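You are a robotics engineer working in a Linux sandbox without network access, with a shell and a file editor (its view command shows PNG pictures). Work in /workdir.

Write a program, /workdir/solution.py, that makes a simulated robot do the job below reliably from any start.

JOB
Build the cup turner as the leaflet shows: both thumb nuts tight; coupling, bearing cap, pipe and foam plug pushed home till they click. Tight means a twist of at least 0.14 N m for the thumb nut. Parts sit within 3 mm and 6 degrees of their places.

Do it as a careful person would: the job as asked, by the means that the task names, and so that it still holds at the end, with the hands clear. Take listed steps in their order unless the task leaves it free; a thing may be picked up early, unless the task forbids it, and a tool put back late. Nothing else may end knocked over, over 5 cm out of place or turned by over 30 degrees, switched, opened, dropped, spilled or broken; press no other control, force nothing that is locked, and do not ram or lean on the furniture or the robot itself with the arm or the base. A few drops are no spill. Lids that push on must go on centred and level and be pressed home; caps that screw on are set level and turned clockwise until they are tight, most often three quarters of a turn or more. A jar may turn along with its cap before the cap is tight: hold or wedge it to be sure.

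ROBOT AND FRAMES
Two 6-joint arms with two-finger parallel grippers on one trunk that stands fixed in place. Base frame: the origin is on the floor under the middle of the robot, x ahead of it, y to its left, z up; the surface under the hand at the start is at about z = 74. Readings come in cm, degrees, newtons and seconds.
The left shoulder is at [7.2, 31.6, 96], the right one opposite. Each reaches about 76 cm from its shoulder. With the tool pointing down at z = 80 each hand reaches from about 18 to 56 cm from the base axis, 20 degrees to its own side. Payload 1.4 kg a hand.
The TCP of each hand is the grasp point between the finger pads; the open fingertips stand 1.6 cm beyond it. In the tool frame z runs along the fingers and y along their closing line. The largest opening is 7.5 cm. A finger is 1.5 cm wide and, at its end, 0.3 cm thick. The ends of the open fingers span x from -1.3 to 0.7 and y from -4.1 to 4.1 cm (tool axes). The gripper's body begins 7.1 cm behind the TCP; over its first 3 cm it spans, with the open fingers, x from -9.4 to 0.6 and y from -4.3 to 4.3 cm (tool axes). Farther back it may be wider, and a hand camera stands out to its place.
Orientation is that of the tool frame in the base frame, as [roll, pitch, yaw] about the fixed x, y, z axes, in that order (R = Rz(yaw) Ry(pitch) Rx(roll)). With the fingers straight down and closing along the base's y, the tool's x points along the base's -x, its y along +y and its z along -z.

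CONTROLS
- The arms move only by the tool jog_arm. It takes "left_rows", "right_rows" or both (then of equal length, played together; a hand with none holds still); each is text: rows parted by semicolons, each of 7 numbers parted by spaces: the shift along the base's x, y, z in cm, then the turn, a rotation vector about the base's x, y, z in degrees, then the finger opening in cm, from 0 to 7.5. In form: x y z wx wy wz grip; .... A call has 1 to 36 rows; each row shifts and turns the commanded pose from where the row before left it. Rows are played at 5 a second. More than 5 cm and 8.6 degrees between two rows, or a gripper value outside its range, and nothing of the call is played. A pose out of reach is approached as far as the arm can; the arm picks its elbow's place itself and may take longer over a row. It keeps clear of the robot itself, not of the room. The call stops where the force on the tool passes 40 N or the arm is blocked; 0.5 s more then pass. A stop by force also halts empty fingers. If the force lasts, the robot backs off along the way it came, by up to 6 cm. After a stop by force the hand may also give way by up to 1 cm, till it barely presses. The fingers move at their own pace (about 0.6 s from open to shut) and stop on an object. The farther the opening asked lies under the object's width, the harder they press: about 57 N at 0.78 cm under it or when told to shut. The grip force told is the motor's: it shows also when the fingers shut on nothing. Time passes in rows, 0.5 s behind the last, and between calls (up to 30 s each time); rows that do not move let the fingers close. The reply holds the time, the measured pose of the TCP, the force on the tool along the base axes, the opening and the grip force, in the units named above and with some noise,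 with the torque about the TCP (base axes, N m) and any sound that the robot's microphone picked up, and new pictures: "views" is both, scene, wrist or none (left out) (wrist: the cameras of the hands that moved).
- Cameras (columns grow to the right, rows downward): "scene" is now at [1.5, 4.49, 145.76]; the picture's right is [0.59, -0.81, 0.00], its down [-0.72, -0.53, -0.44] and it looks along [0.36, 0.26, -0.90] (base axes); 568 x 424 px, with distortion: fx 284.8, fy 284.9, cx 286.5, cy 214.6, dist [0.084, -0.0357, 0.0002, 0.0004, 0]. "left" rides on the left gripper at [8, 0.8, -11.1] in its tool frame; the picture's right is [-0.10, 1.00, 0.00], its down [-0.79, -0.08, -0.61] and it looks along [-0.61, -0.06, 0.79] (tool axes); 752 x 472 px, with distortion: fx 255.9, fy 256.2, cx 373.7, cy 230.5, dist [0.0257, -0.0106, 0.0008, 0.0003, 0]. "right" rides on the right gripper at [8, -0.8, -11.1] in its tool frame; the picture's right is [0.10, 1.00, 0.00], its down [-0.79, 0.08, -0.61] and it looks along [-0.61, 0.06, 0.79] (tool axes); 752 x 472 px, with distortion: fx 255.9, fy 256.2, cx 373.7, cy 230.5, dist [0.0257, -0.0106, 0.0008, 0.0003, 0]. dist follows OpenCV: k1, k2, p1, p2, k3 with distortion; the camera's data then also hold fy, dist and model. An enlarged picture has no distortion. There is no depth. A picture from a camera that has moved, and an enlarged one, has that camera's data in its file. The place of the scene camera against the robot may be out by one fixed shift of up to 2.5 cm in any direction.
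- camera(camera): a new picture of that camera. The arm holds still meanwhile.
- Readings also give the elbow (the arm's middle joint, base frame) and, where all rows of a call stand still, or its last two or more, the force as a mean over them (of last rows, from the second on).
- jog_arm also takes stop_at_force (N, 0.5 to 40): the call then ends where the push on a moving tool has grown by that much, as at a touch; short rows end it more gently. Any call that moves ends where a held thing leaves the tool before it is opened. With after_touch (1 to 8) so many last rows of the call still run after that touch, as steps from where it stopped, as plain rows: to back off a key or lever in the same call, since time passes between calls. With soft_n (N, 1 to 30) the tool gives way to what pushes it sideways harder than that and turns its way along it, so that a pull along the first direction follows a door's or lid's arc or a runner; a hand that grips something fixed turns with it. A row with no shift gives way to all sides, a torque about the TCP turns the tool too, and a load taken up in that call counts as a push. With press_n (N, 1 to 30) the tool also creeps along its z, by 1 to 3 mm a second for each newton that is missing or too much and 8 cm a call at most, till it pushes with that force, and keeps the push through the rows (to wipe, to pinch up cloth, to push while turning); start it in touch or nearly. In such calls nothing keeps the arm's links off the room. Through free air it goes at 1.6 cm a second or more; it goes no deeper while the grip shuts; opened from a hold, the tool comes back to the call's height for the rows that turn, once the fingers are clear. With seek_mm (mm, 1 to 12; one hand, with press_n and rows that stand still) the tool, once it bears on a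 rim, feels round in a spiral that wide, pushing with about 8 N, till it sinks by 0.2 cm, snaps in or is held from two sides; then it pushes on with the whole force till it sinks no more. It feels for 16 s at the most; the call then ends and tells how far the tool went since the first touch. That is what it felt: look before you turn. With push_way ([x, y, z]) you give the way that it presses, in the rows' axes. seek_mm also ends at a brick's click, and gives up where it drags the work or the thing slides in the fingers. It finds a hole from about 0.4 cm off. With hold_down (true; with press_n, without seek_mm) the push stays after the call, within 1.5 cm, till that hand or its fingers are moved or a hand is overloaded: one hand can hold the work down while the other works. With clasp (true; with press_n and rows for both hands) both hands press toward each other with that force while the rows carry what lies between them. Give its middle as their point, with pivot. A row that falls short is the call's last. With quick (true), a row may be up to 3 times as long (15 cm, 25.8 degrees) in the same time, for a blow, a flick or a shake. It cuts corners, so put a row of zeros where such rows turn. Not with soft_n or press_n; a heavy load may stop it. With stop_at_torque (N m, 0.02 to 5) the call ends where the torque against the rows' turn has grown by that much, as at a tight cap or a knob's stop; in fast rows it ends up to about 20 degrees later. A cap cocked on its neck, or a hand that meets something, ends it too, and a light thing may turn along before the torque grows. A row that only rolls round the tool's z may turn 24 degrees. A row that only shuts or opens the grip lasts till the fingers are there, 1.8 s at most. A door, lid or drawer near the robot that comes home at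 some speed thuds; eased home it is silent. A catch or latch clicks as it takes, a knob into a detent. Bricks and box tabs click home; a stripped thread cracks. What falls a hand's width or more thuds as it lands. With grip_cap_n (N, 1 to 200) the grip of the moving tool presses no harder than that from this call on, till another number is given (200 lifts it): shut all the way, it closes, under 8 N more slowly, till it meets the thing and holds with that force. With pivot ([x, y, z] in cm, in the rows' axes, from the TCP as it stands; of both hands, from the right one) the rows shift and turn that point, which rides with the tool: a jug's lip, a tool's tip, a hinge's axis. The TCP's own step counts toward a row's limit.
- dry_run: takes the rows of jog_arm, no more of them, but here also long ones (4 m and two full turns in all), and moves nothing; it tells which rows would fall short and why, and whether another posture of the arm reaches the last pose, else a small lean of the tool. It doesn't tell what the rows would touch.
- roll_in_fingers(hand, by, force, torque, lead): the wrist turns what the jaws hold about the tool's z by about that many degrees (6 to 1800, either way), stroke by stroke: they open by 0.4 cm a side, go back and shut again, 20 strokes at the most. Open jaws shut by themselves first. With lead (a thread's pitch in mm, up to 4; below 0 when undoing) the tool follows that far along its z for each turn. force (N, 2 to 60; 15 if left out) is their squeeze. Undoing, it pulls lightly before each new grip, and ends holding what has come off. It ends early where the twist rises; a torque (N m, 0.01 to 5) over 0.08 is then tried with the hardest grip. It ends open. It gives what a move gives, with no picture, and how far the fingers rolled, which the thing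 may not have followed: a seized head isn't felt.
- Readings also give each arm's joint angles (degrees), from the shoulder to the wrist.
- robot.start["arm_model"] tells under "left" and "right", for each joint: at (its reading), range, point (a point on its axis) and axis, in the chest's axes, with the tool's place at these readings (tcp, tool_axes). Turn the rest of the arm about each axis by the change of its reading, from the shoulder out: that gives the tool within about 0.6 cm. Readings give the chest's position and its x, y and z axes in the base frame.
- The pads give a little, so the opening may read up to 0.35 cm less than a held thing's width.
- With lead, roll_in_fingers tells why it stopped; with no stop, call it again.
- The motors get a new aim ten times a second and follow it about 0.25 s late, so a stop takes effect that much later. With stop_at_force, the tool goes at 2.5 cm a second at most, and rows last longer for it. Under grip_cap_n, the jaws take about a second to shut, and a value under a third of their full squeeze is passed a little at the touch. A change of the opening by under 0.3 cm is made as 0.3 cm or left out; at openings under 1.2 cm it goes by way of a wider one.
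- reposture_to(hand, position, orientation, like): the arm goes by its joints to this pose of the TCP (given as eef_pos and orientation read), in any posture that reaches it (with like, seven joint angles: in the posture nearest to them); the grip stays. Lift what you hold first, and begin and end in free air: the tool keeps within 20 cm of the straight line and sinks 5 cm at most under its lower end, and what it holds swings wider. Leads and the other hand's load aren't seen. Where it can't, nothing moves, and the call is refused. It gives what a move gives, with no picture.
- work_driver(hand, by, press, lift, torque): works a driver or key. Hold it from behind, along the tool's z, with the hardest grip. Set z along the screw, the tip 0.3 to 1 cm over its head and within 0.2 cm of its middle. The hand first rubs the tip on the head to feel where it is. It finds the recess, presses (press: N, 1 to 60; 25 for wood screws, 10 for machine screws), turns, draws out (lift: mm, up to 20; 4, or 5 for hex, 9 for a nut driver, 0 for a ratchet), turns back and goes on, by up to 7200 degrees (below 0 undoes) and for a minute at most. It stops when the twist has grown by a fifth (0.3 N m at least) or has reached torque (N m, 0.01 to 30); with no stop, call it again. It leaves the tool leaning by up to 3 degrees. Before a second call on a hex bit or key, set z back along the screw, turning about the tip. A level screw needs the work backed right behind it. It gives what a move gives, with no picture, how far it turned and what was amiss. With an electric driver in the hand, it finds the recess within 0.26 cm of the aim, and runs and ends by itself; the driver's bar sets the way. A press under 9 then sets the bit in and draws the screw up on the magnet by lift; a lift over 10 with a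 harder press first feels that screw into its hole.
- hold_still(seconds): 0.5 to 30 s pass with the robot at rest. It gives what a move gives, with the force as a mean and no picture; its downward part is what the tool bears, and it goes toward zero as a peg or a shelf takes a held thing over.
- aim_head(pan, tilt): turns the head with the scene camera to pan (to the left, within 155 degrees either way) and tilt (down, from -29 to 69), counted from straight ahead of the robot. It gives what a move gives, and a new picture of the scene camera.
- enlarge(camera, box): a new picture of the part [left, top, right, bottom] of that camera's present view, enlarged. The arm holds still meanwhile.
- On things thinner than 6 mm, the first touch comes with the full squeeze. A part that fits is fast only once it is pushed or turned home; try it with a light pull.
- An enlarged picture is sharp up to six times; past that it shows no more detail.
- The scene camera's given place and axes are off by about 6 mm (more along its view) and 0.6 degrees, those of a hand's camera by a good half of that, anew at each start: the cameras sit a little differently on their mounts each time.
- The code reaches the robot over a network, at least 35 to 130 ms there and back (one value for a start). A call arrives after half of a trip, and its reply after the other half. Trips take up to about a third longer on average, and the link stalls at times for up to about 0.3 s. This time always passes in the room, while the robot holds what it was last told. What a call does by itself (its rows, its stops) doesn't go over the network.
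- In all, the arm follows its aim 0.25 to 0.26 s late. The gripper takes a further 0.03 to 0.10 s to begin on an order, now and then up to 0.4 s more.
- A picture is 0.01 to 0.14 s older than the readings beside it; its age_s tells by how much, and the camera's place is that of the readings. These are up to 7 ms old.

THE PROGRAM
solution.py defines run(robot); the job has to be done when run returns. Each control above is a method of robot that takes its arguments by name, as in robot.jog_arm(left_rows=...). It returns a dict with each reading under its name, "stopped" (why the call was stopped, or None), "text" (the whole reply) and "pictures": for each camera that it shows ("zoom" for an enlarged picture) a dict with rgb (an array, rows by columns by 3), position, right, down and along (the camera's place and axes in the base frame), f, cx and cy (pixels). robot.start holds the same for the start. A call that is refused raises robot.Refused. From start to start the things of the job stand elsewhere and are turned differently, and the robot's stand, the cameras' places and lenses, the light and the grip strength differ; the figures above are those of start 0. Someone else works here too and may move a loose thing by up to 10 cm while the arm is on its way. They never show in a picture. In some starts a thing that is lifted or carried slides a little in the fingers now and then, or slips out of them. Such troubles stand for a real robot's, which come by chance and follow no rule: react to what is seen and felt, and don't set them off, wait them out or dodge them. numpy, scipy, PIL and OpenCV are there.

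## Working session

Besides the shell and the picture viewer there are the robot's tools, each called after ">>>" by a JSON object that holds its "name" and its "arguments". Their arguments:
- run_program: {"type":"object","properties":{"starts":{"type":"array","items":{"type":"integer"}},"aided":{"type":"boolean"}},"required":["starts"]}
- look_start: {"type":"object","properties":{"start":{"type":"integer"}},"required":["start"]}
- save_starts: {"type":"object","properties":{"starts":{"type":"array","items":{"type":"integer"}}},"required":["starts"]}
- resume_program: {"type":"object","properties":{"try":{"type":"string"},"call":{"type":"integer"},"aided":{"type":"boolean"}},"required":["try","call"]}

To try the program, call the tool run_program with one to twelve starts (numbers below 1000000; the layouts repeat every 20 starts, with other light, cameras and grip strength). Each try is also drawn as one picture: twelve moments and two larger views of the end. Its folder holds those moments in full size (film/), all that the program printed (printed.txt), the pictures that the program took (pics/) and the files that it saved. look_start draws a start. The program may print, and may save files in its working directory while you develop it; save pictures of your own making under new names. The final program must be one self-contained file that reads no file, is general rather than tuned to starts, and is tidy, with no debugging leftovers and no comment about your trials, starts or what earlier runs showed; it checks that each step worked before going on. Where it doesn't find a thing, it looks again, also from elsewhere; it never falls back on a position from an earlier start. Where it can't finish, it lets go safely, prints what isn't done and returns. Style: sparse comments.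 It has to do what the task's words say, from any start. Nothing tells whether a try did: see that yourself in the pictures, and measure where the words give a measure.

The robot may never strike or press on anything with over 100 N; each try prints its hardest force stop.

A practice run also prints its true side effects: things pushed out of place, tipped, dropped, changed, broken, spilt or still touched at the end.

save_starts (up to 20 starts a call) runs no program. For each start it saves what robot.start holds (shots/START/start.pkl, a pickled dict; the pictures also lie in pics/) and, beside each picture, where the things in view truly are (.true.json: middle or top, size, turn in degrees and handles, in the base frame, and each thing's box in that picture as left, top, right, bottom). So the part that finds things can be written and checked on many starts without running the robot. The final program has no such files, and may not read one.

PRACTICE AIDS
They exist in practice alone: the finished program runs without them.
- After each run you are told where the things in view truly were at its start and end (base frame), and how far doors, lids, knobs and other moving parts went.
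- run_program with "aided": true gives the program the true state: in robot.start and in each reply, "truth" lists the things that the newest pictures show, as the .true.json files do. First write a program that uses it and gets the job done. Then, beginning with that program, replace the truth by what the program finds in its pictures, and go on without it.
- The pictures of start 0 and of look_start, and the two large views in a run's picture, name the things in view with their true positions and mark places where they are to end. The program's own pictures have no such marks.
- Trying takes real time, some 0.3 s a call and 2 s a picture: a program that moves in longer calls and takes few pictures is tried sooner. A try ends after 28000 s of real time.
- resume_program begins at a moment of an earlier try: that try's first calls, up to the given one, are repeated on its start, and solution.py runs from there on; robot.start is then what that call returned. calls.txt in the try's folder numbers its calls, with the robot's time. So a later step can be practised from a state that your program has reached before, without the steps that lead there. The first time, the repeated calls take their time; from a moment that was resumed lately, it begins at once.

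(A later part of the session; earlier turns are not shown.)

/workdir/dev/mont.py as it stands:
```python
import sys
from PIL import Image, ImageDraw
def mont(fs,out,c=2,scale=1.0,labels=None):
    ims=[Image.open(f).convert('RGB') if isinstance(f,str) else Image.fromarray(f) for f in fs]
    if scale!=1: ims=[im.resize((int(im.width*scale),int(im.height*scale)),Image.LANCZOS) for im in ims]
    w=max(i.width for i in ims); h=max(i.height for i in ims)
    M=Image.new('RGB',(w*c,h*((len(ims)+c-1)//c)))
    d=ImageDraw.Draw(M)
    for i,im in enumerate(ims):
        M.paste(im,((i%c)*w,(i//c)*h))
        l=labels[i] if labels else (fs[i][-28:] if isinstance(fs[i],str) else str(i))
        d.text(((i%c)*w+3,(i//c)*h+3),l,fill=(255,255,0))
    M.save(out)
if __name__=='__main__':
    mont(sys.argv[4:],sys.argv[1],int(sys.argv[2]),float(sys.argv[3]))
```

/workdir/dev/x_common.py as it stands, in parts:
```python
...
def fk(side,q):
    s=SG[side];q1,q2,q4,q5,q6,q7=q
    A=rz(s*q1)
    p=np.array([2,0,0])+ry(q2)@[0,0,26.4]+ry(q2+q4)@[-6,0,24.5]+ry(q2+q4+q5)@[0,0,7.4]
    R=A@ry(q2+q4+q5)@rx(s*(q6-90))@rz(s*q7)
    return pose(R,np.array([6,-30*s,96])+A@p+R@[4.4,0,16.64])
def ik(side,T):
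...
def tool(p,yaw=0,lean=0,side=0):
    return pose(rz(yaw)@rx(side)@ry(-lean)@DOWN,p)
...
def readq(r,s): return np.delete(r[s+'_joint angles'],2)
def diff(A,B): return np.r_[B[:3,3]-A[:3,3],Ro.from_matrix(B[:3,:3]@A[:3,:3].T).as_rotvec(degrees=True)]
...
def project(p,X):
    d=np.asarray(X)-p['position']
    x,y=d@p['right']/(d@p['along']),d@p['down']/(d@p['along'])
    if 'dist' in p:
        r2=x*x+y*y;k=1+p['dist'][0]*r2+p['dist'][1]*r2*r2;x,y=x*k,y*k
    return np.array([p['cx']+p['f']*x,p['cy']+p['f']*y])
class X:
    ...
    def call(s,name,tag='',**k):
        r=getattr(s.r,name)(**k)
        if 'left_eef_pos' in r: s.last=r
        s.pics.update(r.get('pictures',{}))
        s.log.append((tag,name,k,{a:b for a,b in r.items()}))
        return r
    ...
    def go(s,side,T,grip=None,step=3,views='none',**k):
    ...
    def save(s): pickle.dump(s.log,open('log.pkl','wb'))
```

>>> {"name": "run_program", "arguments": {"starts": [1]}}

```text
start 1: the program ran to its end; ended at 61 s after 62 calls; force stops 0; side effects: none; picture: runs/004_start1/film.png
truly, at the start (base frame, cm): turner base middle [35.1, 9.2, 75.0], turned 97.0 degrees; motor upright middle [36.1, 50.1, 81.0], turned -95.0 degrees; pipe upright middle [35.5, 43.1, 80.0], turned -95.0 degrees; drip tray middle [24.1, -20.1, 76.7], turned 77.0 degrees; geared motor middle [34.8, 35.0, 79.0], turned 88.0 degrees; clamp bar middle [24.3, 54.6, 76.4], turned -114.0 degrees; bearing bush middle [35.0, -30.5, 77.6], turned -128.0 degrees; thumb nut middle [19.4, 37.3, 76.4], turned -43.0 degrees; thumb nut middle [34.9, 27.5, 74.6], turned 82.0 degrees; shaft coupling middle [34.3, -23.5, 77.1], turned 96.0 degrees; bearing cap middle [20.8, 45.5, 76.4], turned 82.0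 degrees; banded pipe middle [42.2, -21.2, 76.8], turned -128.0 degrees; green foam plug middle [33.6, -15.3, 78.6], turned -85.0 degrees; motor parts board middle [29.4, 42.6, 75.4], turned -95.0 degrees; pipe parts board middle [32.7, -22.1, 75.0], turned -85.0 degrees; purple t-shirt middle [35.1, -59.0, 76.8], its own corners (two of the hem, then the upper outer ends) [[33.3, -65.3, 74.2], [42.0, -62.4, 74.2], [44.7, -59.4, 74.1], [26.9, -63.4, 74.1]], the middle of its top edge [37.2, -49.0, 74.2], 20% lying open
truly, at the end (base frame, cm): turner base middle [35.1, 9.2, 75.0], turned 97.0 degrees; motor upright middle [36.1, 50.1, 81.0], turned -95.0 degrees; pipe upright middle [35.5, 43.1, 80.0], turned -95.0 degrees; drip tray middle [24.1, -20.1, 76.7], turned 77.0 degrees; geared motor middle [34.8, 35.0, 79.0], turned 88.0 degrees; clamp bar middle [24.3, 54.6, 76.4], turned -114.0 degrees; bearing bush middle [35.0, -30.5, 77.6], turned -128.0 degrees; thumb nut middle [19.4, 37.3, 76.4], turned -43.0 degrees; thumb nut middle [34.9, 27.5, 74.6], turned 82.0 degrees; shaft coupling middle [34.3, -23.5, 77.1], turned 96.0 degrees; bearing cap middle [20.8, 45.5, 76.4], turned 82.0 degrees; banded pipe middle [42.2, -21.2, 76.8], turned -128.0 degrees; green foam plug middle [33.6, -15.3, 78.6], turned -85.0 degrees; pipe parts board middle [32.7, -22.1, 75.0], turned -85.0 degrees; motor parts board middle [29.4, 42.6, 75.4], turned -95.0 degrees; purple t-shirt middle [35.1, -59.0, 76.8], its own corners (two of the hem, then the upper outer ends) [[33.3, -65.3, 74.2], [42.0, -62.4, 74.2], [44.7, -59.4, 74.1], [26.9, -63.4, 74.1]], the middle of its top edge [37.2, -49.0, 74.2], 20% lying open
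a 23.821945885364656
left err [ 0.    0.25  0.02 -0.    1.    0.  ] q [-10.3   5.7 110.2  65.1  90.2 -10.4] F [2.7, 1.2, 0.7] None
b 35.38828619911466
left err [-0.04 -0.17  0.46  0.75 -0.9   0.  ] q [-45.4   6.  120.3  52.4  89.9 -25.3] F [1.1, -0.1, 0.2] None
c 24.02814480369439
left err [-0.15  0.   -0.96 -0.67  0.04 -0.5 ] q [ -8.6   0.  118.4  61.8  89.4  50.9] F [-0.4, 0.9, -2.2] None
d 19.469676099008026
left err [ 0.16 -0.07  0.82 -0.1  -0.29  0.02] q [  8.3  10.4 123.2  48.3 104.7  98.6] F [-0.9, 0.5, 1.3] None
e 19.469676099008026
left err [-0.18 -0.04 -0.94  0.1   0.97  0.36] q [  8.3   4.9 111.8  66.6 104.8  99. ] F [0.5, -0.2, -0.4] None
f 17.29446470107544
left err [ 0.31  0.05  0.75  0.24 -1.37  0.29] q [-28.8  26.4  81.3  70.9  89.6  11.5] F [0.6, -0.4, 0.5] None
g 26.005760332507066
left err [-0.28 -0.01 -0.4  -0.71  1.7   0.51] q [-9.7 24.7 94.  63.1 89.5 -9.1] F [3.4, 0.1, -0.7] None
h 20.762347511071937
left err [ 0.05 -0.06  0.25  0.9  -0.2  -0.18] q [-13.9 -11.  154.2  12.1  84.8 -13.2] F [2.2, 0.5, -0.2] None
i 39.872905126338026
left err [-0.1   0.05 -0.53  0.18 -0.3   0.38] q [-14.8 -23.5 136.6  42.3  84.  -13.2] F [0.7, -0.3, -1.8] None
j 37.696721054383275
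right err [ 0.15  0.11  0.57  0.6  -0.3   0.2 ] q [ 10.4  17.7 110.7  51.2  89.4  10.2] F [1.4, -0.3, 1.2] None
k 45.19910163596819
right err [-0.22 -0.14 -0.72 -1.13  0.64 -0.58] q [ -5.3   7.8 130.7  38.5  81.8 -69.5] F [1.6, 1.7, 0.0] None
l 32.08296522085145
right err [ 0.04  0.1   0.11 -0.38 -0.34  0.4 ] q [ 26.3  17.3 112.4  50.2  90.5  85.9] F [-2.2, -1.7, -0.8] None
m 44.180569075077315
right err [ 0.02  0.13 -0.1  -0.82  1.27  0.2 ] q [  9.5   8.6 129.3  43.5  90.6  74.3] F [2.9, 1.1, -0.8] None
n 45.038909958396346
right err [-0.08 -0.47  0.18  0.32  0.16 -0.9 ] q [ 14.8  10.8 125.8  43.4  89.6 -44.3] F [-0.6, 0.4, 0.2] None
o 40.5063511855239
right err [ 0.05  0.1  -0.17  0.2   0.8   0.7 ] q [ 24.    4.9 133.9  41.8  89.5  23.2] F [1.9, 0.4, -0.2] None
```

```bash
cd /workdir; d=$(ls -d runs/* | tail -1); cd $d; ls; python3 ../../dev/mont.py /tmp/m1.png 2 1 a_mot.png c_mot.png d_mot.png h_mot.png d_up.png f_up.png;  python3 ../../dev/mont.py /tmp/m2.png 2 1 a_nut.png a_nut2.png b_cap.png b_bar.png c_up.png b_up.png; python3 ../../dev/mont.py /tmp/m3.png 2 1 j_cpl.png j_bush.png k_bush.png m_cpl.png n_cpl.png n_foam.png l_foam.png o_tray.png
```

```text
a.png
a_mot.png
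a_nut.png
a_nut2.png
a_up.png
b.png
b_bar.png
b_cap.png
b_up.png
c.png
c_mot.png
c_up.png
calls.txt
d.png
d_mot.png
d_up.png
e.png
f.png
f_up.png
film
film.png
g.png
g_mot.png
h.png
h_mot.png
i.png
j.png
j_bush.png
j_cpl.png
j_foam.png
j_pipe.png
j_tray.png
k.png
k_bush.png
k_cpl.png
k_foam.png
k_pe.png
l.png
l_bush.png
l_cpl.png
l_foam.png
l_pe.png
log.pkl
m.png
m_bush.png
m_cpl.png
n.png
n_cpl.png
n_foam.png
o.png
o_tray.png
pics
printed.txt
solution.py
```

View /tmp/m1.png

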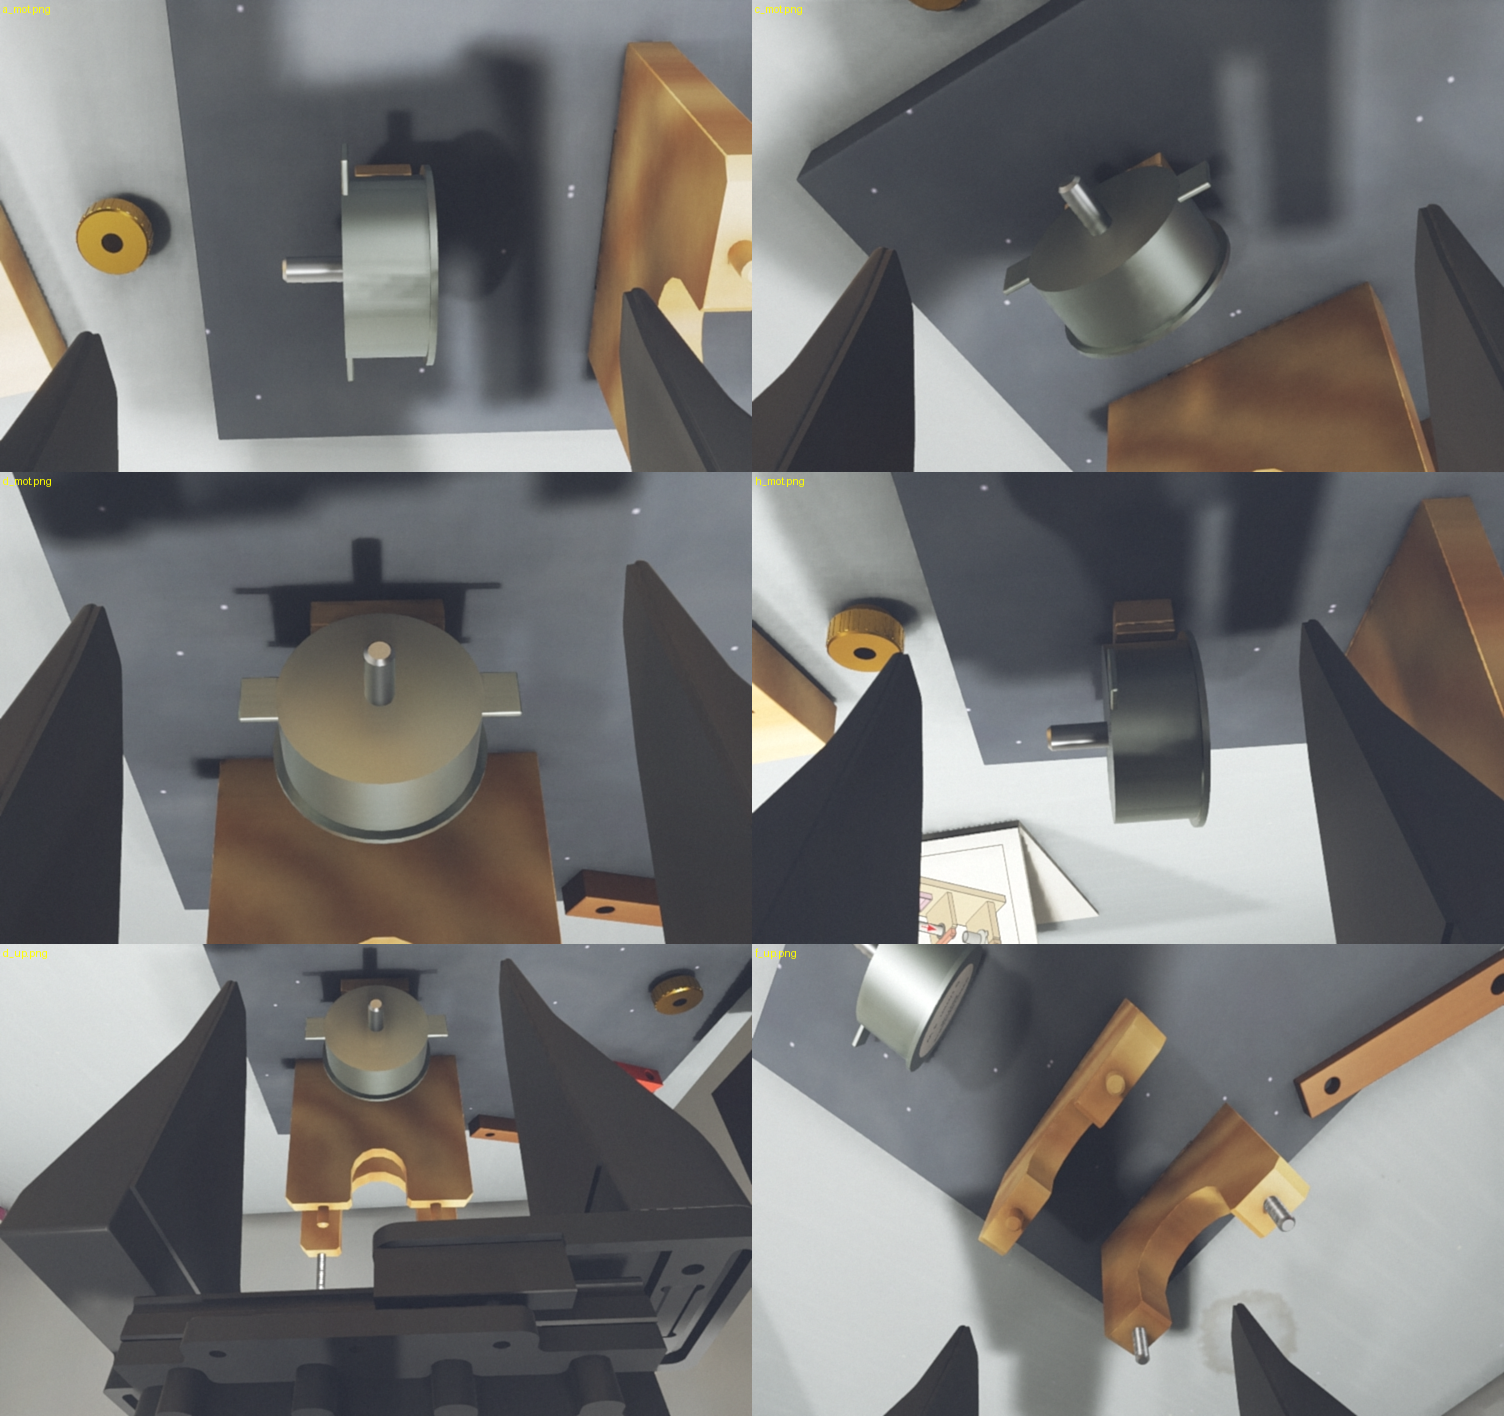

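View /tmp/m2.png

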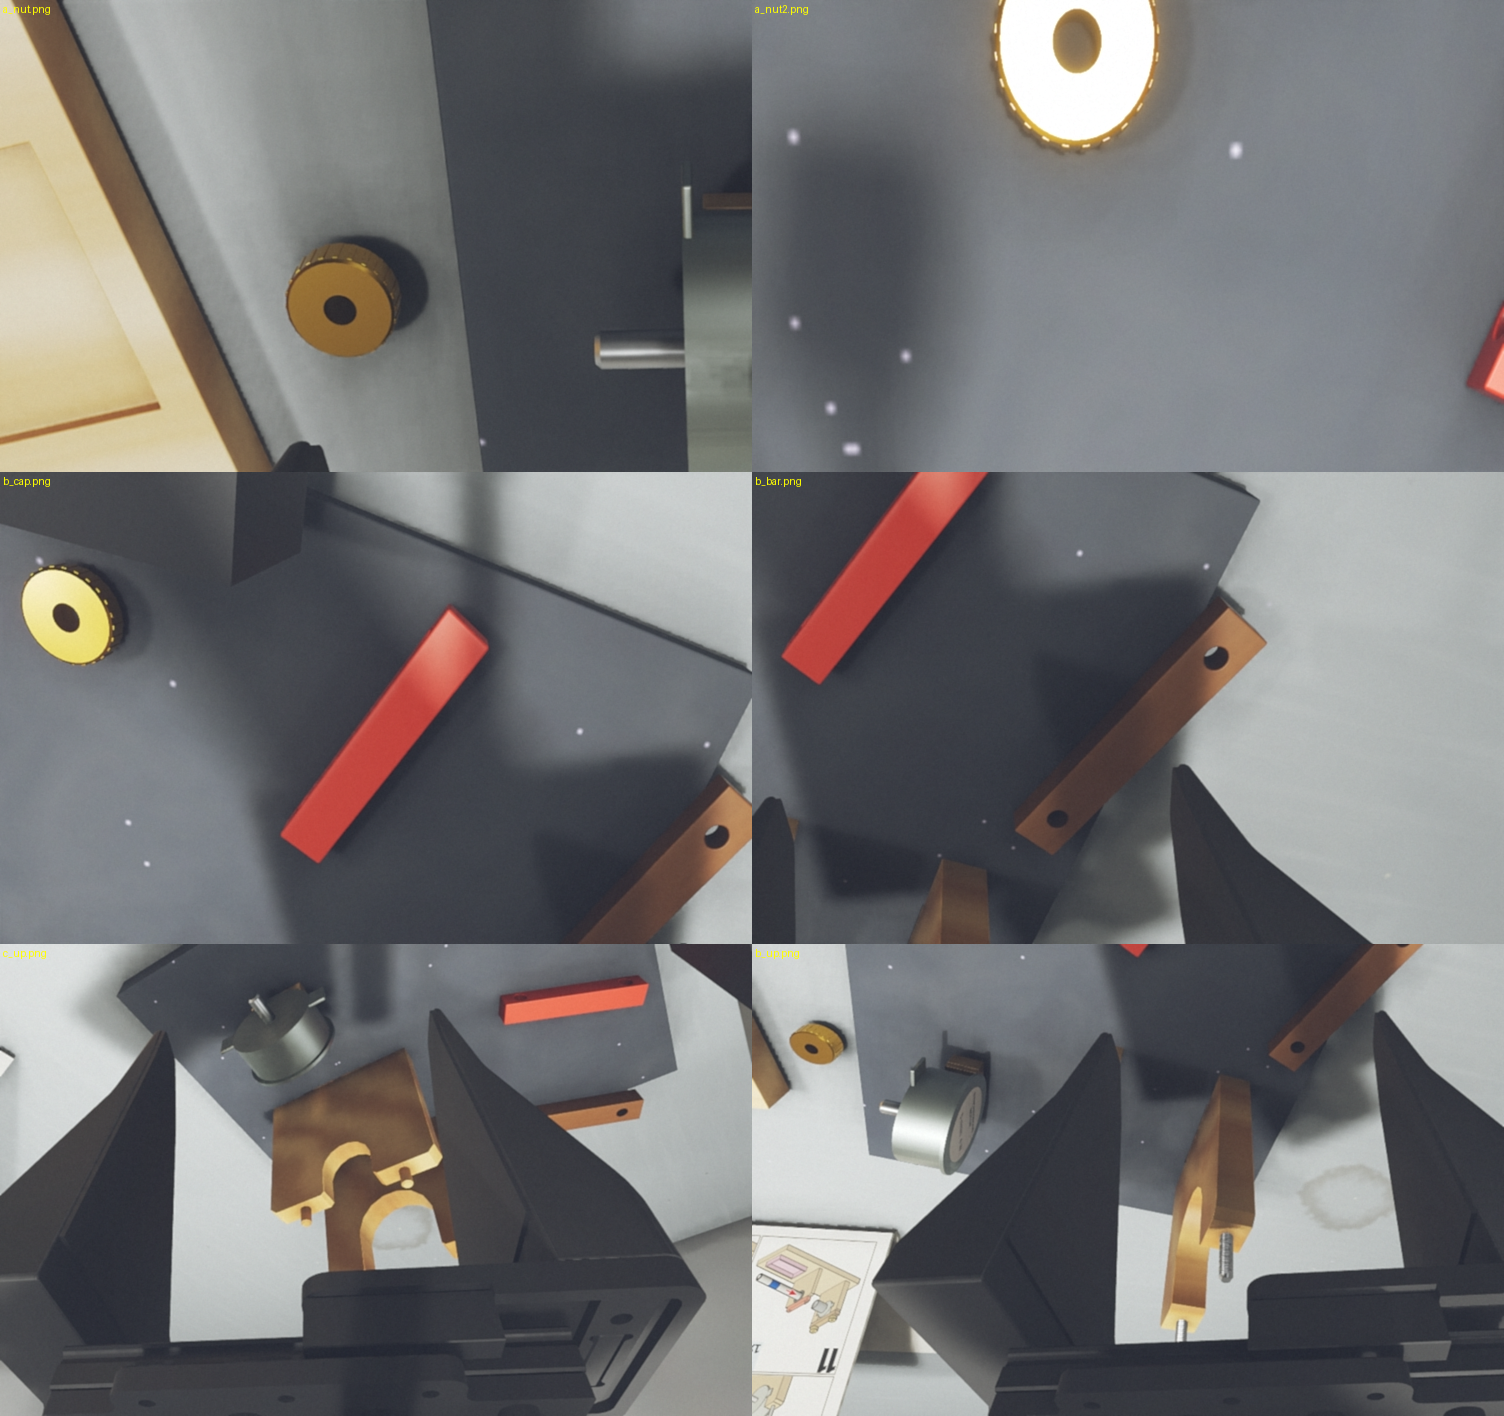

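View /tmp/m3.png

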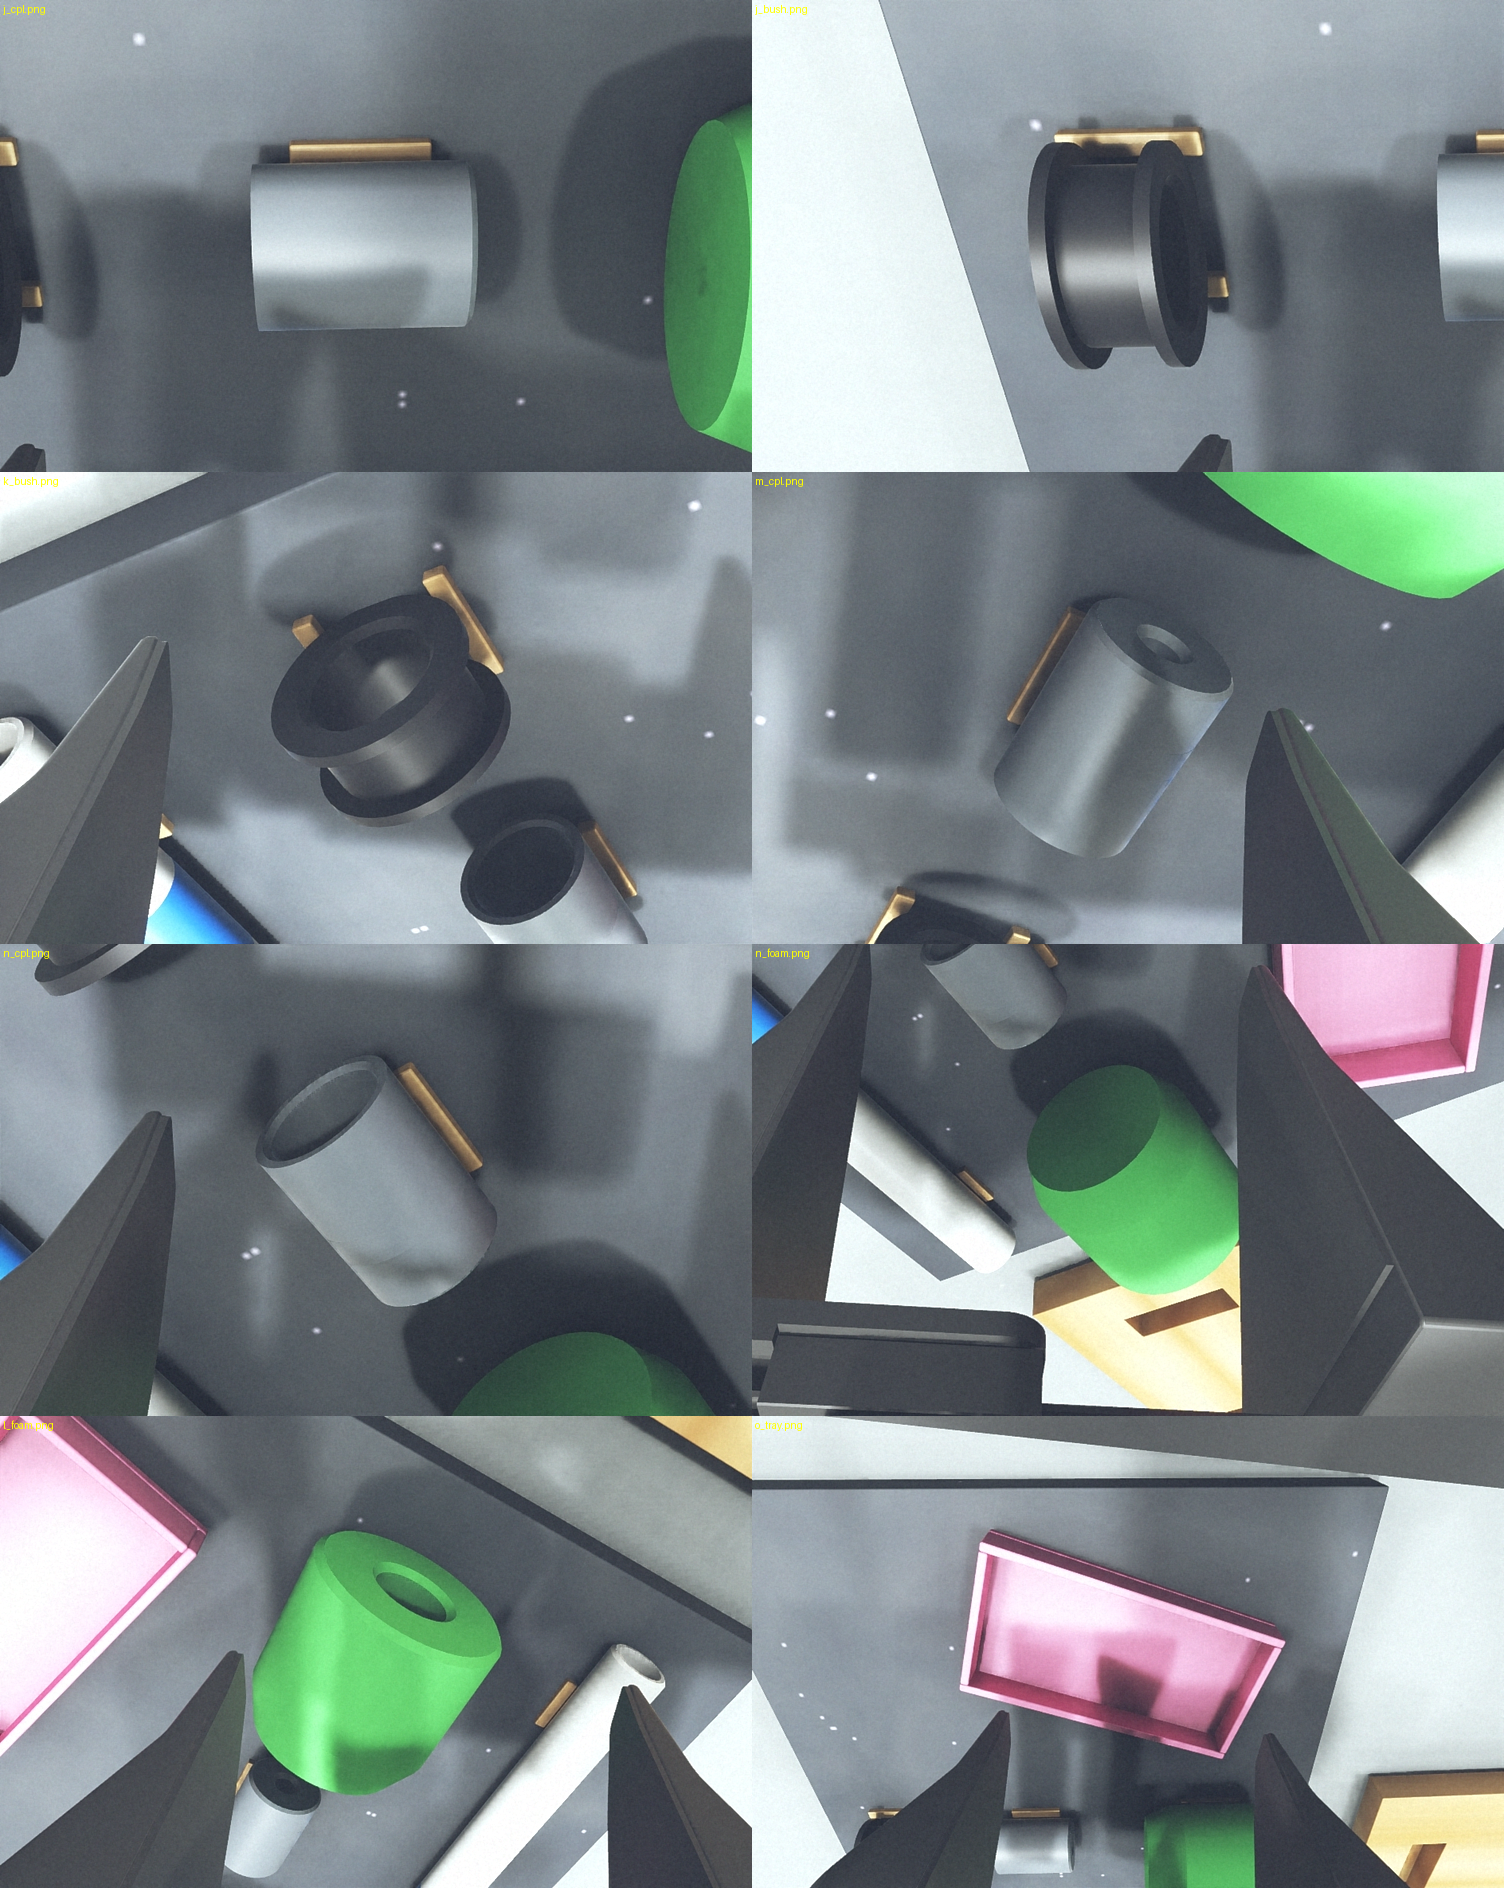

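```bash
mkdir -p /workdir/src; cd /workdir; cat > src/a_geom.py <<'E'
import itertools
from collections import namedtuple

import cv2
import numpy as np
from scipy.ndimage import gaussian_filter1d
from scipy.spatial.transform import Rotation

# Lengths are in cm, angles in degrees, and poses are 4x4 matrices.

X, Y, Z = np.eye(3)
RAD = np.pi / 180
norm = np.linalg.norm
inv = np.linalg.inv


class Trouble(Exception):
    """A step did not work out."""


def unit(v):
    return np.asarray(v, float) / (norm(v, axis=-1, keepdims=True) + 1e-12)


def rot(vector):
    return cv2.Rodrigues(np.asarray(vector, float) * RAD)[0]


def rotvec(R):
    return Rotation.from_matrix(R).as_rotvec(degrees=True)


def pose(p=(0, 0, 0), R=None):
    T = np.eye(4)
    T[:3, 3] = p
    if R is not None:
        T[:3, :3] = R
    return T


def turn(vector):
    return pose(R=rot(vector))


def apply(T, points):
    return np.asarray(points, float) @ T[:3, :3].T + T[:3, 3]


def gap(A, B):
    """Shift and turn that lead from pose A to pose B, in their common axes."""
    return np.r_[B[:3, 3] - A[:3, 3], rotvec(B[:3, :3] @ A[:3, :3].T)]


def nudged(T, step):
    return pose(T[:3, 3] + step[:3], rot(step[3:]) @ T[:3, :3])


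def shifted(T, shift):
    return pose(T[:3, 3] + shift, T[:3, :3])


def between(a, b):
    """The smallest rotation that takes direction a to direction b."""
    axis = np.cross(a, b)
    return rot(unit(axis) * np.arctan2(norm(axis), np.dot(a, b)) / RAD)


def angle(a, b):
    return np.arccos(np.clip(unit(a) @ unit(b), -1, 1)) / RAD


def heading(v):
    return np.arctan2(v[1], v[0]) / RAD


def wrap(a, period=360):
    return (a + period / 2) % period - period / 2


def skew(v):
    return np.array([[0, -v[2], v[1]], [v[2], 0, -v[0]], [-v[1], v[0], 0]])
E
cat > src/b_mesh.py <<'E'


# ---------------------------------------------------------------- meshes

def triangles(face):
    """Ear clipping of a flat polygon."""
    normal = np.cross(face, np.roll(face, -1, 0)).sum(0)
    left, out = list(range(len(face))), []
    while len(left) > 3:
        for k in range(len(left)):
            ear = face[[left[k - 2], left[k - 1], left[k]]]
            sides = np.roll(ear, -1, 0) - ear
            others = face[[i for i in left if i not in (left[k - 2], left[k - 1], left[k])]]
            inside = (np.cross(sides, others[:, None] - ear) @ normal > -1e-9).all(1)
            if np.cross(sides[0], sides[1]) @ normal > -1e-9 and not inside.any():
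                break
        out.append(ear)
        left.pop(k - 1)
    return out + [face[left]]


def prism(outline, z0, z1, T=np.eye(4)):
    """Faces of a counter-clockwise outline drawn out along z."""
    low, high = (apply(T, [(*p, z) for p in outline]) for z in (z0, z1))
    walls = [np.array([low[i - 1], low[i], high[i], high[i - 1]]) for i in range(len(low))]
    return [low[::-1], high] + walls


def box(xs, ys, zs):
    return prism([(xs[0], ys[0]), (xs[1], ys[0]), (xs[1], ys[1]), (xs[0], ys[1])], *zs)


def lathe(profile, T=np.eye(4), n=40):
    """Faces of a profile of (radius, z), listed with the solid on its left, turned about z."""
    a = (np.arange(n) + 0.5) * 2 * np.pi / n
    rings = [apply(T, np.c_[r * np.cos(a), r * np.sin(a), np.full(n, z)]) for r, z in profile]
    faces = []
    for (r0, _), (r1, _), p, q in zip(profile, profile[1:], rings, rings[1:]):
        for i in range(n):
            corners = [p[i - 1], p[i], q[i], q[i - 1]]
            faces.append(np.array(corners[1:] if r0 == 0 else corners[:3] if r1 == 0 else corners))
    return faces


def pocket(xs, ys, top, depth):
    """Walls and floor of a rectangular hollow."""
    faces = box(xs, ys, (top - depth, top))
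    return [f[::-1] for f in faces[:1] + faces[2:]]


def plate(xs, ys, zs, hollows):
    """Faces of a box with hollows (xs, ys, depth) in its top."""
    faces = box(xs, ys, zs)
    del faces[1]
    gx = sorted({*xs, *(v for h in hollows for v in h[0])})
    gy = sorted({*ys, *(v for h in hollows for v in h[1])})
    for cx, cy in itertools.product(zip(gx, gx[1:]), zip(gy, gy[1:])):
        if not any(h[0][0] < np.mean(cx) < h[0][1] and h[1][0] < np.mean(cy) < h[1][1] for h in hollows):
            faces.append(box(cx, cy, zs)[1])
    for hx, hy, depth in hollows:
        faces += pocket(hx, hy, zs[1], depth)
    return faces


class Mesh:
    """Triangles that hide things, and the edges that a camera may see."""

    def __init__(self, *solids, rings=()):
        tris, edges = [], []
        for faces in solids:
            sides = {}
            for face in faces:
                normal = unit(np.cross(face, np.roll(face, -1, 0)).sum(0))
                tris += triangles(face)
                for p, q in zip(face, np.roll(face, -1, 0)):
                    key = frozenset((tuple(p.round(6)), tuple(q.round(6))))
                    sides.setdefault(key, [p, q]).append(normal)
            for side in sides.values():
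                if len(side) == 3:
                    side += self.neighbours(faces, *side)
                if len(side) > 3 and side[2] @ side[3] < 0.99999:
                    edges.append(side[:4])
        for centre, axis, radius in rings:
            a = np.arange(21) * np.pi / 10
            points = centre + radius * np.c_[np.cos(a), np.sin(a), 0 * a] @ between(Z + 1e-6 * X, axis).T
            edges += [[p, q, axis, 0 * axis] for p, q in zip(points, points[1:])]
        self.tris = np.array(tris)
        self.p, self.q, self.n1, self.n2 = np.array(edges).transpose(1, 0, 2)
        self.crease = (self.n1 * self.n2).sum(1) < 0.87
        self.corners = np.unique(self.tris.reshape(-1, 3).round(4), axis=0)
        self.middle = (self.corners.min(0) + self.corners.max(0)) / 2
        self.radius = norm(self.corners - self.middle, axis=1).max()

    @staticmethod
    def neighbours(faces, p, q, own):
        """Normal of the face that meets the edge p-q along a shorter stretch of it."""
        for face in faces:
            t = (face - p) @ unit(q - p)
            on = (norm(face - p - np.outer(t, unit(q - p)), axis=1) < 1e-6) & (t > -1e-6) & (t < norm(q - p) + 1e-6)
            normal = unit(np.cross(face, np.roll(face, -1, 0)).sum(0))
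            if on.sum() > 1 and abs(normal @ own) < 0.99:
                return [normal]
        return []

    def surface(self, spacing):
        """Points spread over the mesh."""
        a, b, c = self.tris.transpose(1, 0, 2)
        area = norm(np.cross(b - a, c - a), axis=1) / 2
        rng = np.random.default_rng(0)
        k = rng.choice(len(area), int(area.sum() / spacing ** 2) + 1, p=area / area.sum())
        return np.einsum('ij,ijk->ik', rng.dirichlet([1, 1, 1], len(k)), self.tris[k])
E
cat > src/d_vision.py <<'E'


# ---------------------------------------------------------------- pictures and model fitting

class Node:
    """A pose that a fit may adjust."""

    def __init__(self, T):
        self.T = T.copy()
        self.cov = np.zeros((6, 6))


Item = namedtuple('Item', 'mesh node offset', defaults=[np.eye(4)])
Prior = namedtuple('Prior', 'parent node T weight')
WORLD = Node(np.eye(4))


def prior(node, sigma, parent=WORLD, T=None):
    """Ties a node to its parent; sigma is six deviations, or a covariance, in the parent's axes."""
    sigma = np.asarray(sigma, float)
    weight = np.diag(1 / sigma) if sigma.ndim == 1 else inv(np.linalg.cholesky(sigma))
    return Prior(parent, node, inv(parent.T) @ node.T if T is None else T, weight)


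def spread(shift, turns):
    return np.r_[np.broadcast_to(shift, 3), np.broadcast_to(turns, 3)]


class Picture:
    def __init__(self, data, node=None):
        self.rgb = np.ascontiguousarray(data['rgb'])
        self.size = np.array(self.rgb.shape[1::-1])
        self.f = np.array([data['f'], data.get('fy', data['f'])])
        self.centre = np.array([data['cx'], data['cy']]) - 0.5
        self.dist = np.asarray(data.get('dist', np.zeros(5)))
        axes = np.c_[data['right'], data['down'], data['along']]
        self.told = pose(data['position'], Rotation.from_matrix(axes).as_matrix())
        self.node = node or Node(self.told)
        self.tone = cv2.GaussianBlur(np.sqrt(self.rgb.astype(np.float32) + 12) * 20, (0, 0), 0.7)
        rough = cv2.Laplacian(self.tone, cv2.CV_32F)
        self.grain = max(0.35, 1.1 * float(np.median(norm(rough[::3, ::3], axis=2))) / 1.6)

    def pixels(self, local):
        """Pixels of points given in the camera's frame."""
        u = local[..., :2] / np.maximum(local[..., 2:], 0.1)
        if self.dist.any():
            k1, k2, p1, p2 = self.dist[:4]
            x, y = u[..., :1], u[..., 1:]
            r2 = np.minimum(x * x + y * y, 4)
            u = u * (1 + k1 * r2 + k2 * r2 * r2) + np.concatenate(
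                [2 * p1 * x * y + p2 * (r2 + 2 * x * x), p1 * (r2 + 2 * y * y) + 2 * p2 * x * y], -1)
        return u * self.f + self.centre

    def project(self, points):
        return self.pixels(apply(inv(self.node.T), points))

    def ray(self, pixel):
        u = (np.asarray(pixel) - self.centre) / self.f
        for _ in range(4):
            u = u + (pixel - self.pixels(np.r_[u, 1])) / self.f
        return self.node.T[:3, :3] @ np.r_[u, 1]

    def on_level(self, pixel, z):
        ray, eye = self.ray(pixel), self.node.T[:3, 3]
        return eye + ray * (z - eye[2]) / ray[2]

    def inside(self, pixels, border=0):
        return ((pixels >= border) & (pixels <= self.size - 1 - border)).all(-1)


def hidden(points, tris, slack=0.08):
    """Which points lie behind triangles; all in the camera's frame."""
    a, b, c = tris.transpose(1, 0, 2)
    normal = np.cross(b - a, c - a)
    height = (normal * a).sum(1)
    front = (height < 0) & (tris[:, :, 2].max(1) > 0)
    if not front.any() or not len(points):
        return np.zeros(len(points), bool)
    a, b, c, normal, height = a[front], b[front], c[front], normal[front], height[front]
    rays = unit(points).astype(np.float32)
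    hit = rays @ unit(np.cross(a, b)).T.astype(np.float32) < -2e-6
    hit &= rays @ unit(np.cross(b, c)).T.astype(np.float32) < -2e-6
    hit &= rays @ unit(np.cross(c, a)).T.astype(np.float32) < -2e-6
    i, j = np.nonzero(hit)
    reach = height[j] / np.minimum((rays[i] * normal[j]).sum(1), -1e-12)
    return np.bincount(i[reach < norm(points[i], axis=1) - slack], minlength=len(points)) > 0


def placed(item):
    return item.node.T @ item.offset


def blocking(eye, items, points):
    """Triangles, in the camera's frame, of the items that may stand before the points."""
    out, rays, back = [np.zeros((0, 3, 3))], unit(points), inv(eye)
    for item in items:
        T = back @ placed(item)
        middle = apply(T, item.mesh.middle)
        if len(rays) and (norm(np.cross(rays, middle), axis=1) < item.mesh.radius).any():
            out.append(apply(T, item.mesh.tris))
    return np.concatenate(out)


def outline(pic, item, others=(), spacing=6.0):
    """Points on the item's visible edges: edge number, place along it, and whether it is a silhouette."""
    mesh, T = item.mesh, inv(pic.node.T) @ placed(item)
    eye = inv(T)[:3, 3]
    view = unit(eye - (mesh.p + mesh.q) / 2)
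    f1, f2 = (mesh.n1 * view).sum(1), (mesh.n2 * view).sum(1)
    rim = f1 * f2 < 0
    p, q = apply(T, mesh.p), apply(T, mesh.q)
    shown = np.flatnonzero((rim | mesh.crease & (np.maximum(f1, f2) > 0.02)) & (np.minimum(p, q)[:, 2] > 0.5))
    length = np.minimum(norm(pic.pixels(q[shown]) - pic.pixels(p[shown]), axis=1), 3000)
    ends = np.cumsum(length)
    at = np.arange(spacing / 2, ends[-1] if len(ends) else 0, spacing)
    k = np.searchsorted(ends, at)
    edge, part = shown[k], 1 - (ends[k] - at) / length[k]
    points = p[edge] + part[:, None] * (q[edge] - p[edge])
    keep = pic.inside(pic.pixels(points), 4) & (norm(points[:, :2], axis=1) < 1.9 * points[:, 2])
    edge, part, points = edge[keep], part[keep], points[keep]
    things = [item] + [o for o in others if o is not item]
    keep = ~hidden(points, blocking(pic.node.T, things, points))
    return edge[keep], part[keep], rim[edge[keep]]


class Track:
    """One item's edge points in one picture, and the picture's edges near them."""

    def __init__(self, pic, item, others, spacing=6.0):
        self.pic, self.item, self.spacing = pic, item, spacing
        mesh = item.mesh
        self.edge, self.part, self.rim = outline(pic, item, others, spacing)
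        way = mesh.q[self.edge] - mesh.p[self.edge]
        self.local, self.way = mesh.p[self.edge] + self.part[:, None] * way, unit(way)
        self.locate()

    def locate(self):
        T = placed(self.item)
        self.points = apply(T, self.local)
        self.pixels = self.pic.project(self.points)
        along = unit(self.pic.project(self.points + 0.02 * self.way @ T[:3, :3].T) - self.pixels)
        self.normal = along[:, ::-1] * (1, -1)
        self.scale = self.pic.f[0] / apply(inv(self.pic.node.T), self.points)[:, 2]

    def scan(self, reach):
        """Finds the strongest few picture edges along each point's normal."""
        self.origin, self.across = self.pixels, self.normal
        steps = np.arange(-int(reach) - 3, int(reach) + 3.1, 0.5)
        along = self.normal[:, ::-1] * (-1, 1)
        profile = 0
        for t in (-3, -1.5, 0, 1.5, 3):
            grid = ((self.pixels + t * along)[:, None] + steps[:, None] * self.normal[:, None]).astype(np.float32)
            profile = profile + cv2.remap(self.pic.tone, grid, None, cv2.INTER_LINEAR, borderMode=cv2.BORDER_REPLICATE) / 5
        slope = norm(gaussian_filter1d(profile, 1.3, axis=1, order=1, mode='nearest'), axis=2) * 2
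        ridge = slope - gaussian_filter1d(slope, 6, axis=1, mode='nearest')
        a, b, c = slope[:, :-2], slope[:, 1:-1], slope[:, 2:]
        strength = np.where((b > a) & (b >= c), np.maximum(ridge[:, 1:-1], 0), 0)
        place = steps[1:-1] + 0.25 * (a - c) / np.minimum(a - 2 * b + c, -1e-6)
        best = np.argsort(-strength, axis=1)[:, :5]
        self.offsets = np.take_along_axis(place, best, 1)
        strength = np.take_along_axis(strength, best, 1) / self.pic.grain
        self.trust = strength ** 2 / (strength ** 2 + 1.0) * (0.6 + 0.4 * strength / (strength + 6))

    def match(self, width):
        """Distance to the matching picture edge, and a weight for it."""
        miss = self.offsets - ((self.pixels - self.origin) * self.across).sum(1)[:, None]
        odds = self.trust * np.exp(-0.5 * (miss / np.reshape(width, (-1, 1))) ** 2)
        sharp = odds ** 2
        total = sharp.sum(1) + 1e-12
        return (sharp * miss).sum(1) / total, odds.max(1)

    def slopes(self):
        """How the points' pixels move along their normals as the points move in the world."""
        moved = self.pic.project(self.points[:, None] + 0.001 * np.eye(3)) - self.pixels[:, None]
        return np.einsum('ijk,ik->ij', moved, self.across) / 0.001


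def solve(tracks, priors, width):
    """One Gauss-Newton step for the nodes that have a prior."""
    nodes = list(dict.fromkeys(p.node for p in priors))
    index = {n: slice(6 * i, 6 * i + 6) for i, n in enumerate(nodes)}
    H, g = np.zeros((6 * len(nodes),) * 2), np.zeros(6 * len(nodes))

    def add(blocks, miss):
        blocks = [(index[n], J) for n, J in blocks if n in index]
        for i, Ji in blocks:
            g[i] += Ji.T @ miss
            for j, Jj in blocks:
                H[i, j] += Ji.T @ Jj

    for p in priors:
        back = np.kron(np.eye(2), p.parent.T[:3, :3].T)
        lever = np.eye(6)
        lever[:3, 3:] = -skew(p.node.T[:3, 3] - p.parent.T[:3, 3]) * RAD
        add([(p.node, p.weight @ back), (p.parent, -p.weight @ back @ lever)],
            p.weight @ gap(inv(p.parent.T) @ p.node.T, p.T))
    for t in tracks:
        miss, weight = t.match(np.maximum(width, 0.02 * t.scale))
        noise = np.hypot(0.3 + 0.25 * width, 0.008 * t.scale) * np.sqrt(max(1, 24 / t.spacing))
        w = np.sqrt(weight) / noise
        slopes = t.slopes() * w[:, None]
        add([(n, sign * np.c_[slopes, np.cross(t.points - n.T[:3, 3], slopes) * RAD])
             for n, sign in ((t.item.node, 1), (t.pic.node, -1))], miss * w)
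    cov = inv(H)
    step = cov @ g
    for n, i in index.items():
        n.T, n.cov = nudged(n.T, step[i]), cov[i, i]
    for t in tracks:
        t.locate()


def fit(pics, items, priors, others=(), reach=8.0):
    """Draws the items' edges onto those of the pictures; returns the tracks."""
    scene = list(items) + list(others)
    while True:
        tracks = [t for t in (Track(p, i, scene) for p in pics for i in items) if len(t.edge) > 2]
        for t in tracks:
            t.scan(reach * 1.3)
        for width in (0.6, 0.5, 0.4, 0.33, 0.3):
            solve(tracks, priors, max(reach * width, 0.9))
        if reach <= 3:
            return tracks
        reach = max(3, reach * 0.42)


def agreement(tracks, item=None):
    """How well edge points found picture edges, from 0 to about 0.9, and how many there are."""
    odds = [t.match(np.maximum(1.1, 0.025 * t.scale))[1] for t in tracks if item is None or t.item is item]
    odds = np.concatenate(odds + [np.zeros(0)])
    return (float(odds.mean()) if len(odds) else 0.0), len(odds)


def edge_maps(pic, shrink, blur):
    """Picture edges sorted into eight directions, widened by blur."""
    tone = cv2.resize(pic.tone, None, fx=1 / shrink, fy=1 / shrink, interpolation=cv2.INTER_AREA)
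    gx, gy = (cv2.Sobel(tone, cv2.CV_32F, *d) / 8 for d in ((1, 0), (0, 1)))
    xx, xy, yy = (gx * gx).sum(2), (gx * gy).sum(2), (gy * gy).sum(2)
    size, way = np.sqrt(xx + yy), 0.5 * np.arctan2(2 * xy, xx - yy)
    ridge = np.maximum(size - cv2.GaussianBlur(size, (0, 0), 1.6), 0) / pic.grain
    trust = ridge ** 2 / (ridge ** 2 + 0.8) * (0.6 + 0.4 * ridge / (ridge + 6))
    maps = []
    for k in range(8):
        m = (trust * np.cos(way - k * np.pi / 8) ** 12).astype(np.float32)
        m = cv2.dilate(m, np.ones((2 * blur + 1,) * 2, np.uint8))
        m = cv2.GaussianBlur(m, (0, 0), 0.4 + 0.5 * blur)
        maps.append(m - 0.7 * cv2.blur(m, (21, 21)))
    return maps


def shift_scores(maps, pixels, normals, reach):
    """Mean edge response of the points for every shift of up to reach pixels."""
    h, w = maps[0].shape
    total = np.zeros((2 * reach + 1,) * 2, np.float32)
    bins = np.round(np.arctan2(normals[:, 1], normals[:, 0]) * 8 / np.pi).astype(int) % len(maps)
    for (x, y), k in zip(np.round(pixels).astype(int).tolist(), bins.tolist()):
        x0, x1, y0, y1 = max(x - reach, 0), min(x + reach + 1, w), max(y - reach, 0), min(y + reach + 1, h)
        if x0 < x1 and y0 < y1:
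            total[y0 - y + reach:y1 - y + reach, x0 - x + reach:x1 - x + reach] += maps[k][y0:y1, x0:x1]
    return total / max(len(pixels), 1)
E
cat > dev/draw.py <<'E'
import cv2, numpy as np
from PIL import Image
def overlay(pic,tracks,out=None,up=1,crop=None):
    im=cv2.resize(pic.rgb,None,fx=up,fy=up,interpolation=cv2.INTER_CUBIC) if up!=1 else pic.rgb.copy()
    for t in tracks:
        if t.pic is not pic: continue
        w=t.match(np.maximum(1.1,0.025*t.scale))[1] if hasattr(t,'offsets') else np.ones(len(t.pixels))
        for p,n,a in zip(t.pixels,t.normal,w):
            c=(0,255,0) if a>0.35 else (255,0,255)
            p=(p+0.5)*up-0.5;d=np.array([-n[1],n[0]])*1.0
            cv2.line(im,tuple(((p-d)*16).astype(int).tolist()),tuple(((p+d)*16).astype(int).tolist()),c,1,cv2.LINE_AA,4)
    if crop is not None: im=im[crop[1]*up:crop[3]*up,crop[0]*up:crop[2]*up]
    if out: Image.fromarray(im).save(out)
    return im
E
cat > dev/e3.py <<'E'
def run(robot):
    x=X(robot)
    x.go('right',tool([25,-30,98],0,10))
    x.go('left',tool([30,30,90],0,10))
    side='left'
    # staircase in joint space on a tracked command
    q0=readq(x.last,side);Tc=fk(side,q0)
    def send(qs,tag,views='none'):
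        nonlocal Tc
        rows=[]
        for q in qs:
            T=fk(side,q);rows.append(' '.join(f'{v:.4f}' for v in [*diff(Tc,T),7.5]));Tc=T
        r=x.call('jog_arm',(tag,np.array(qs[-1])),views=views,left_rows=';'.join(rows))
        return r
    for j in range(6):
        e=np.eye(6)[j];st=0.3 if j<3 else 0.6
        for k in [1,2,3,4,5,6,5,4,3,2,1,0,-1,-2,-3,-4,-3,-2,-1,0]:
            send([q0+e*k*st]*3,'stair%d'%j)
    r=x.call('hold_still',('hold',q0),seconds=10)
    rng=np.random.default_rng(0)
    for i in range(24):
        q=q0+rng.uniform(-3,3,6)
        qa=ik(side,Tc)
        send([(q+qa)/2,q],'plain')
        amp=np.array([1,1,1,2,2,2])*1.0
        if i%2: seq=[1,1,-.8,-.8,.65,.65,-.5,-.5,.4,.4,-.3,-.3,.2,.2,-.1,-.1,0,0]
        else: seq=[1,-.9,.8,-.7,.6,-.5,.4,-.3,.2,-.1,0,0]
        send([q+amp*s for s in seq],'dither%d'%(i%2))
    x.save()
E
cat dev/x_common.py dev/e3.py > solution.py
```

```text
(no output)
```

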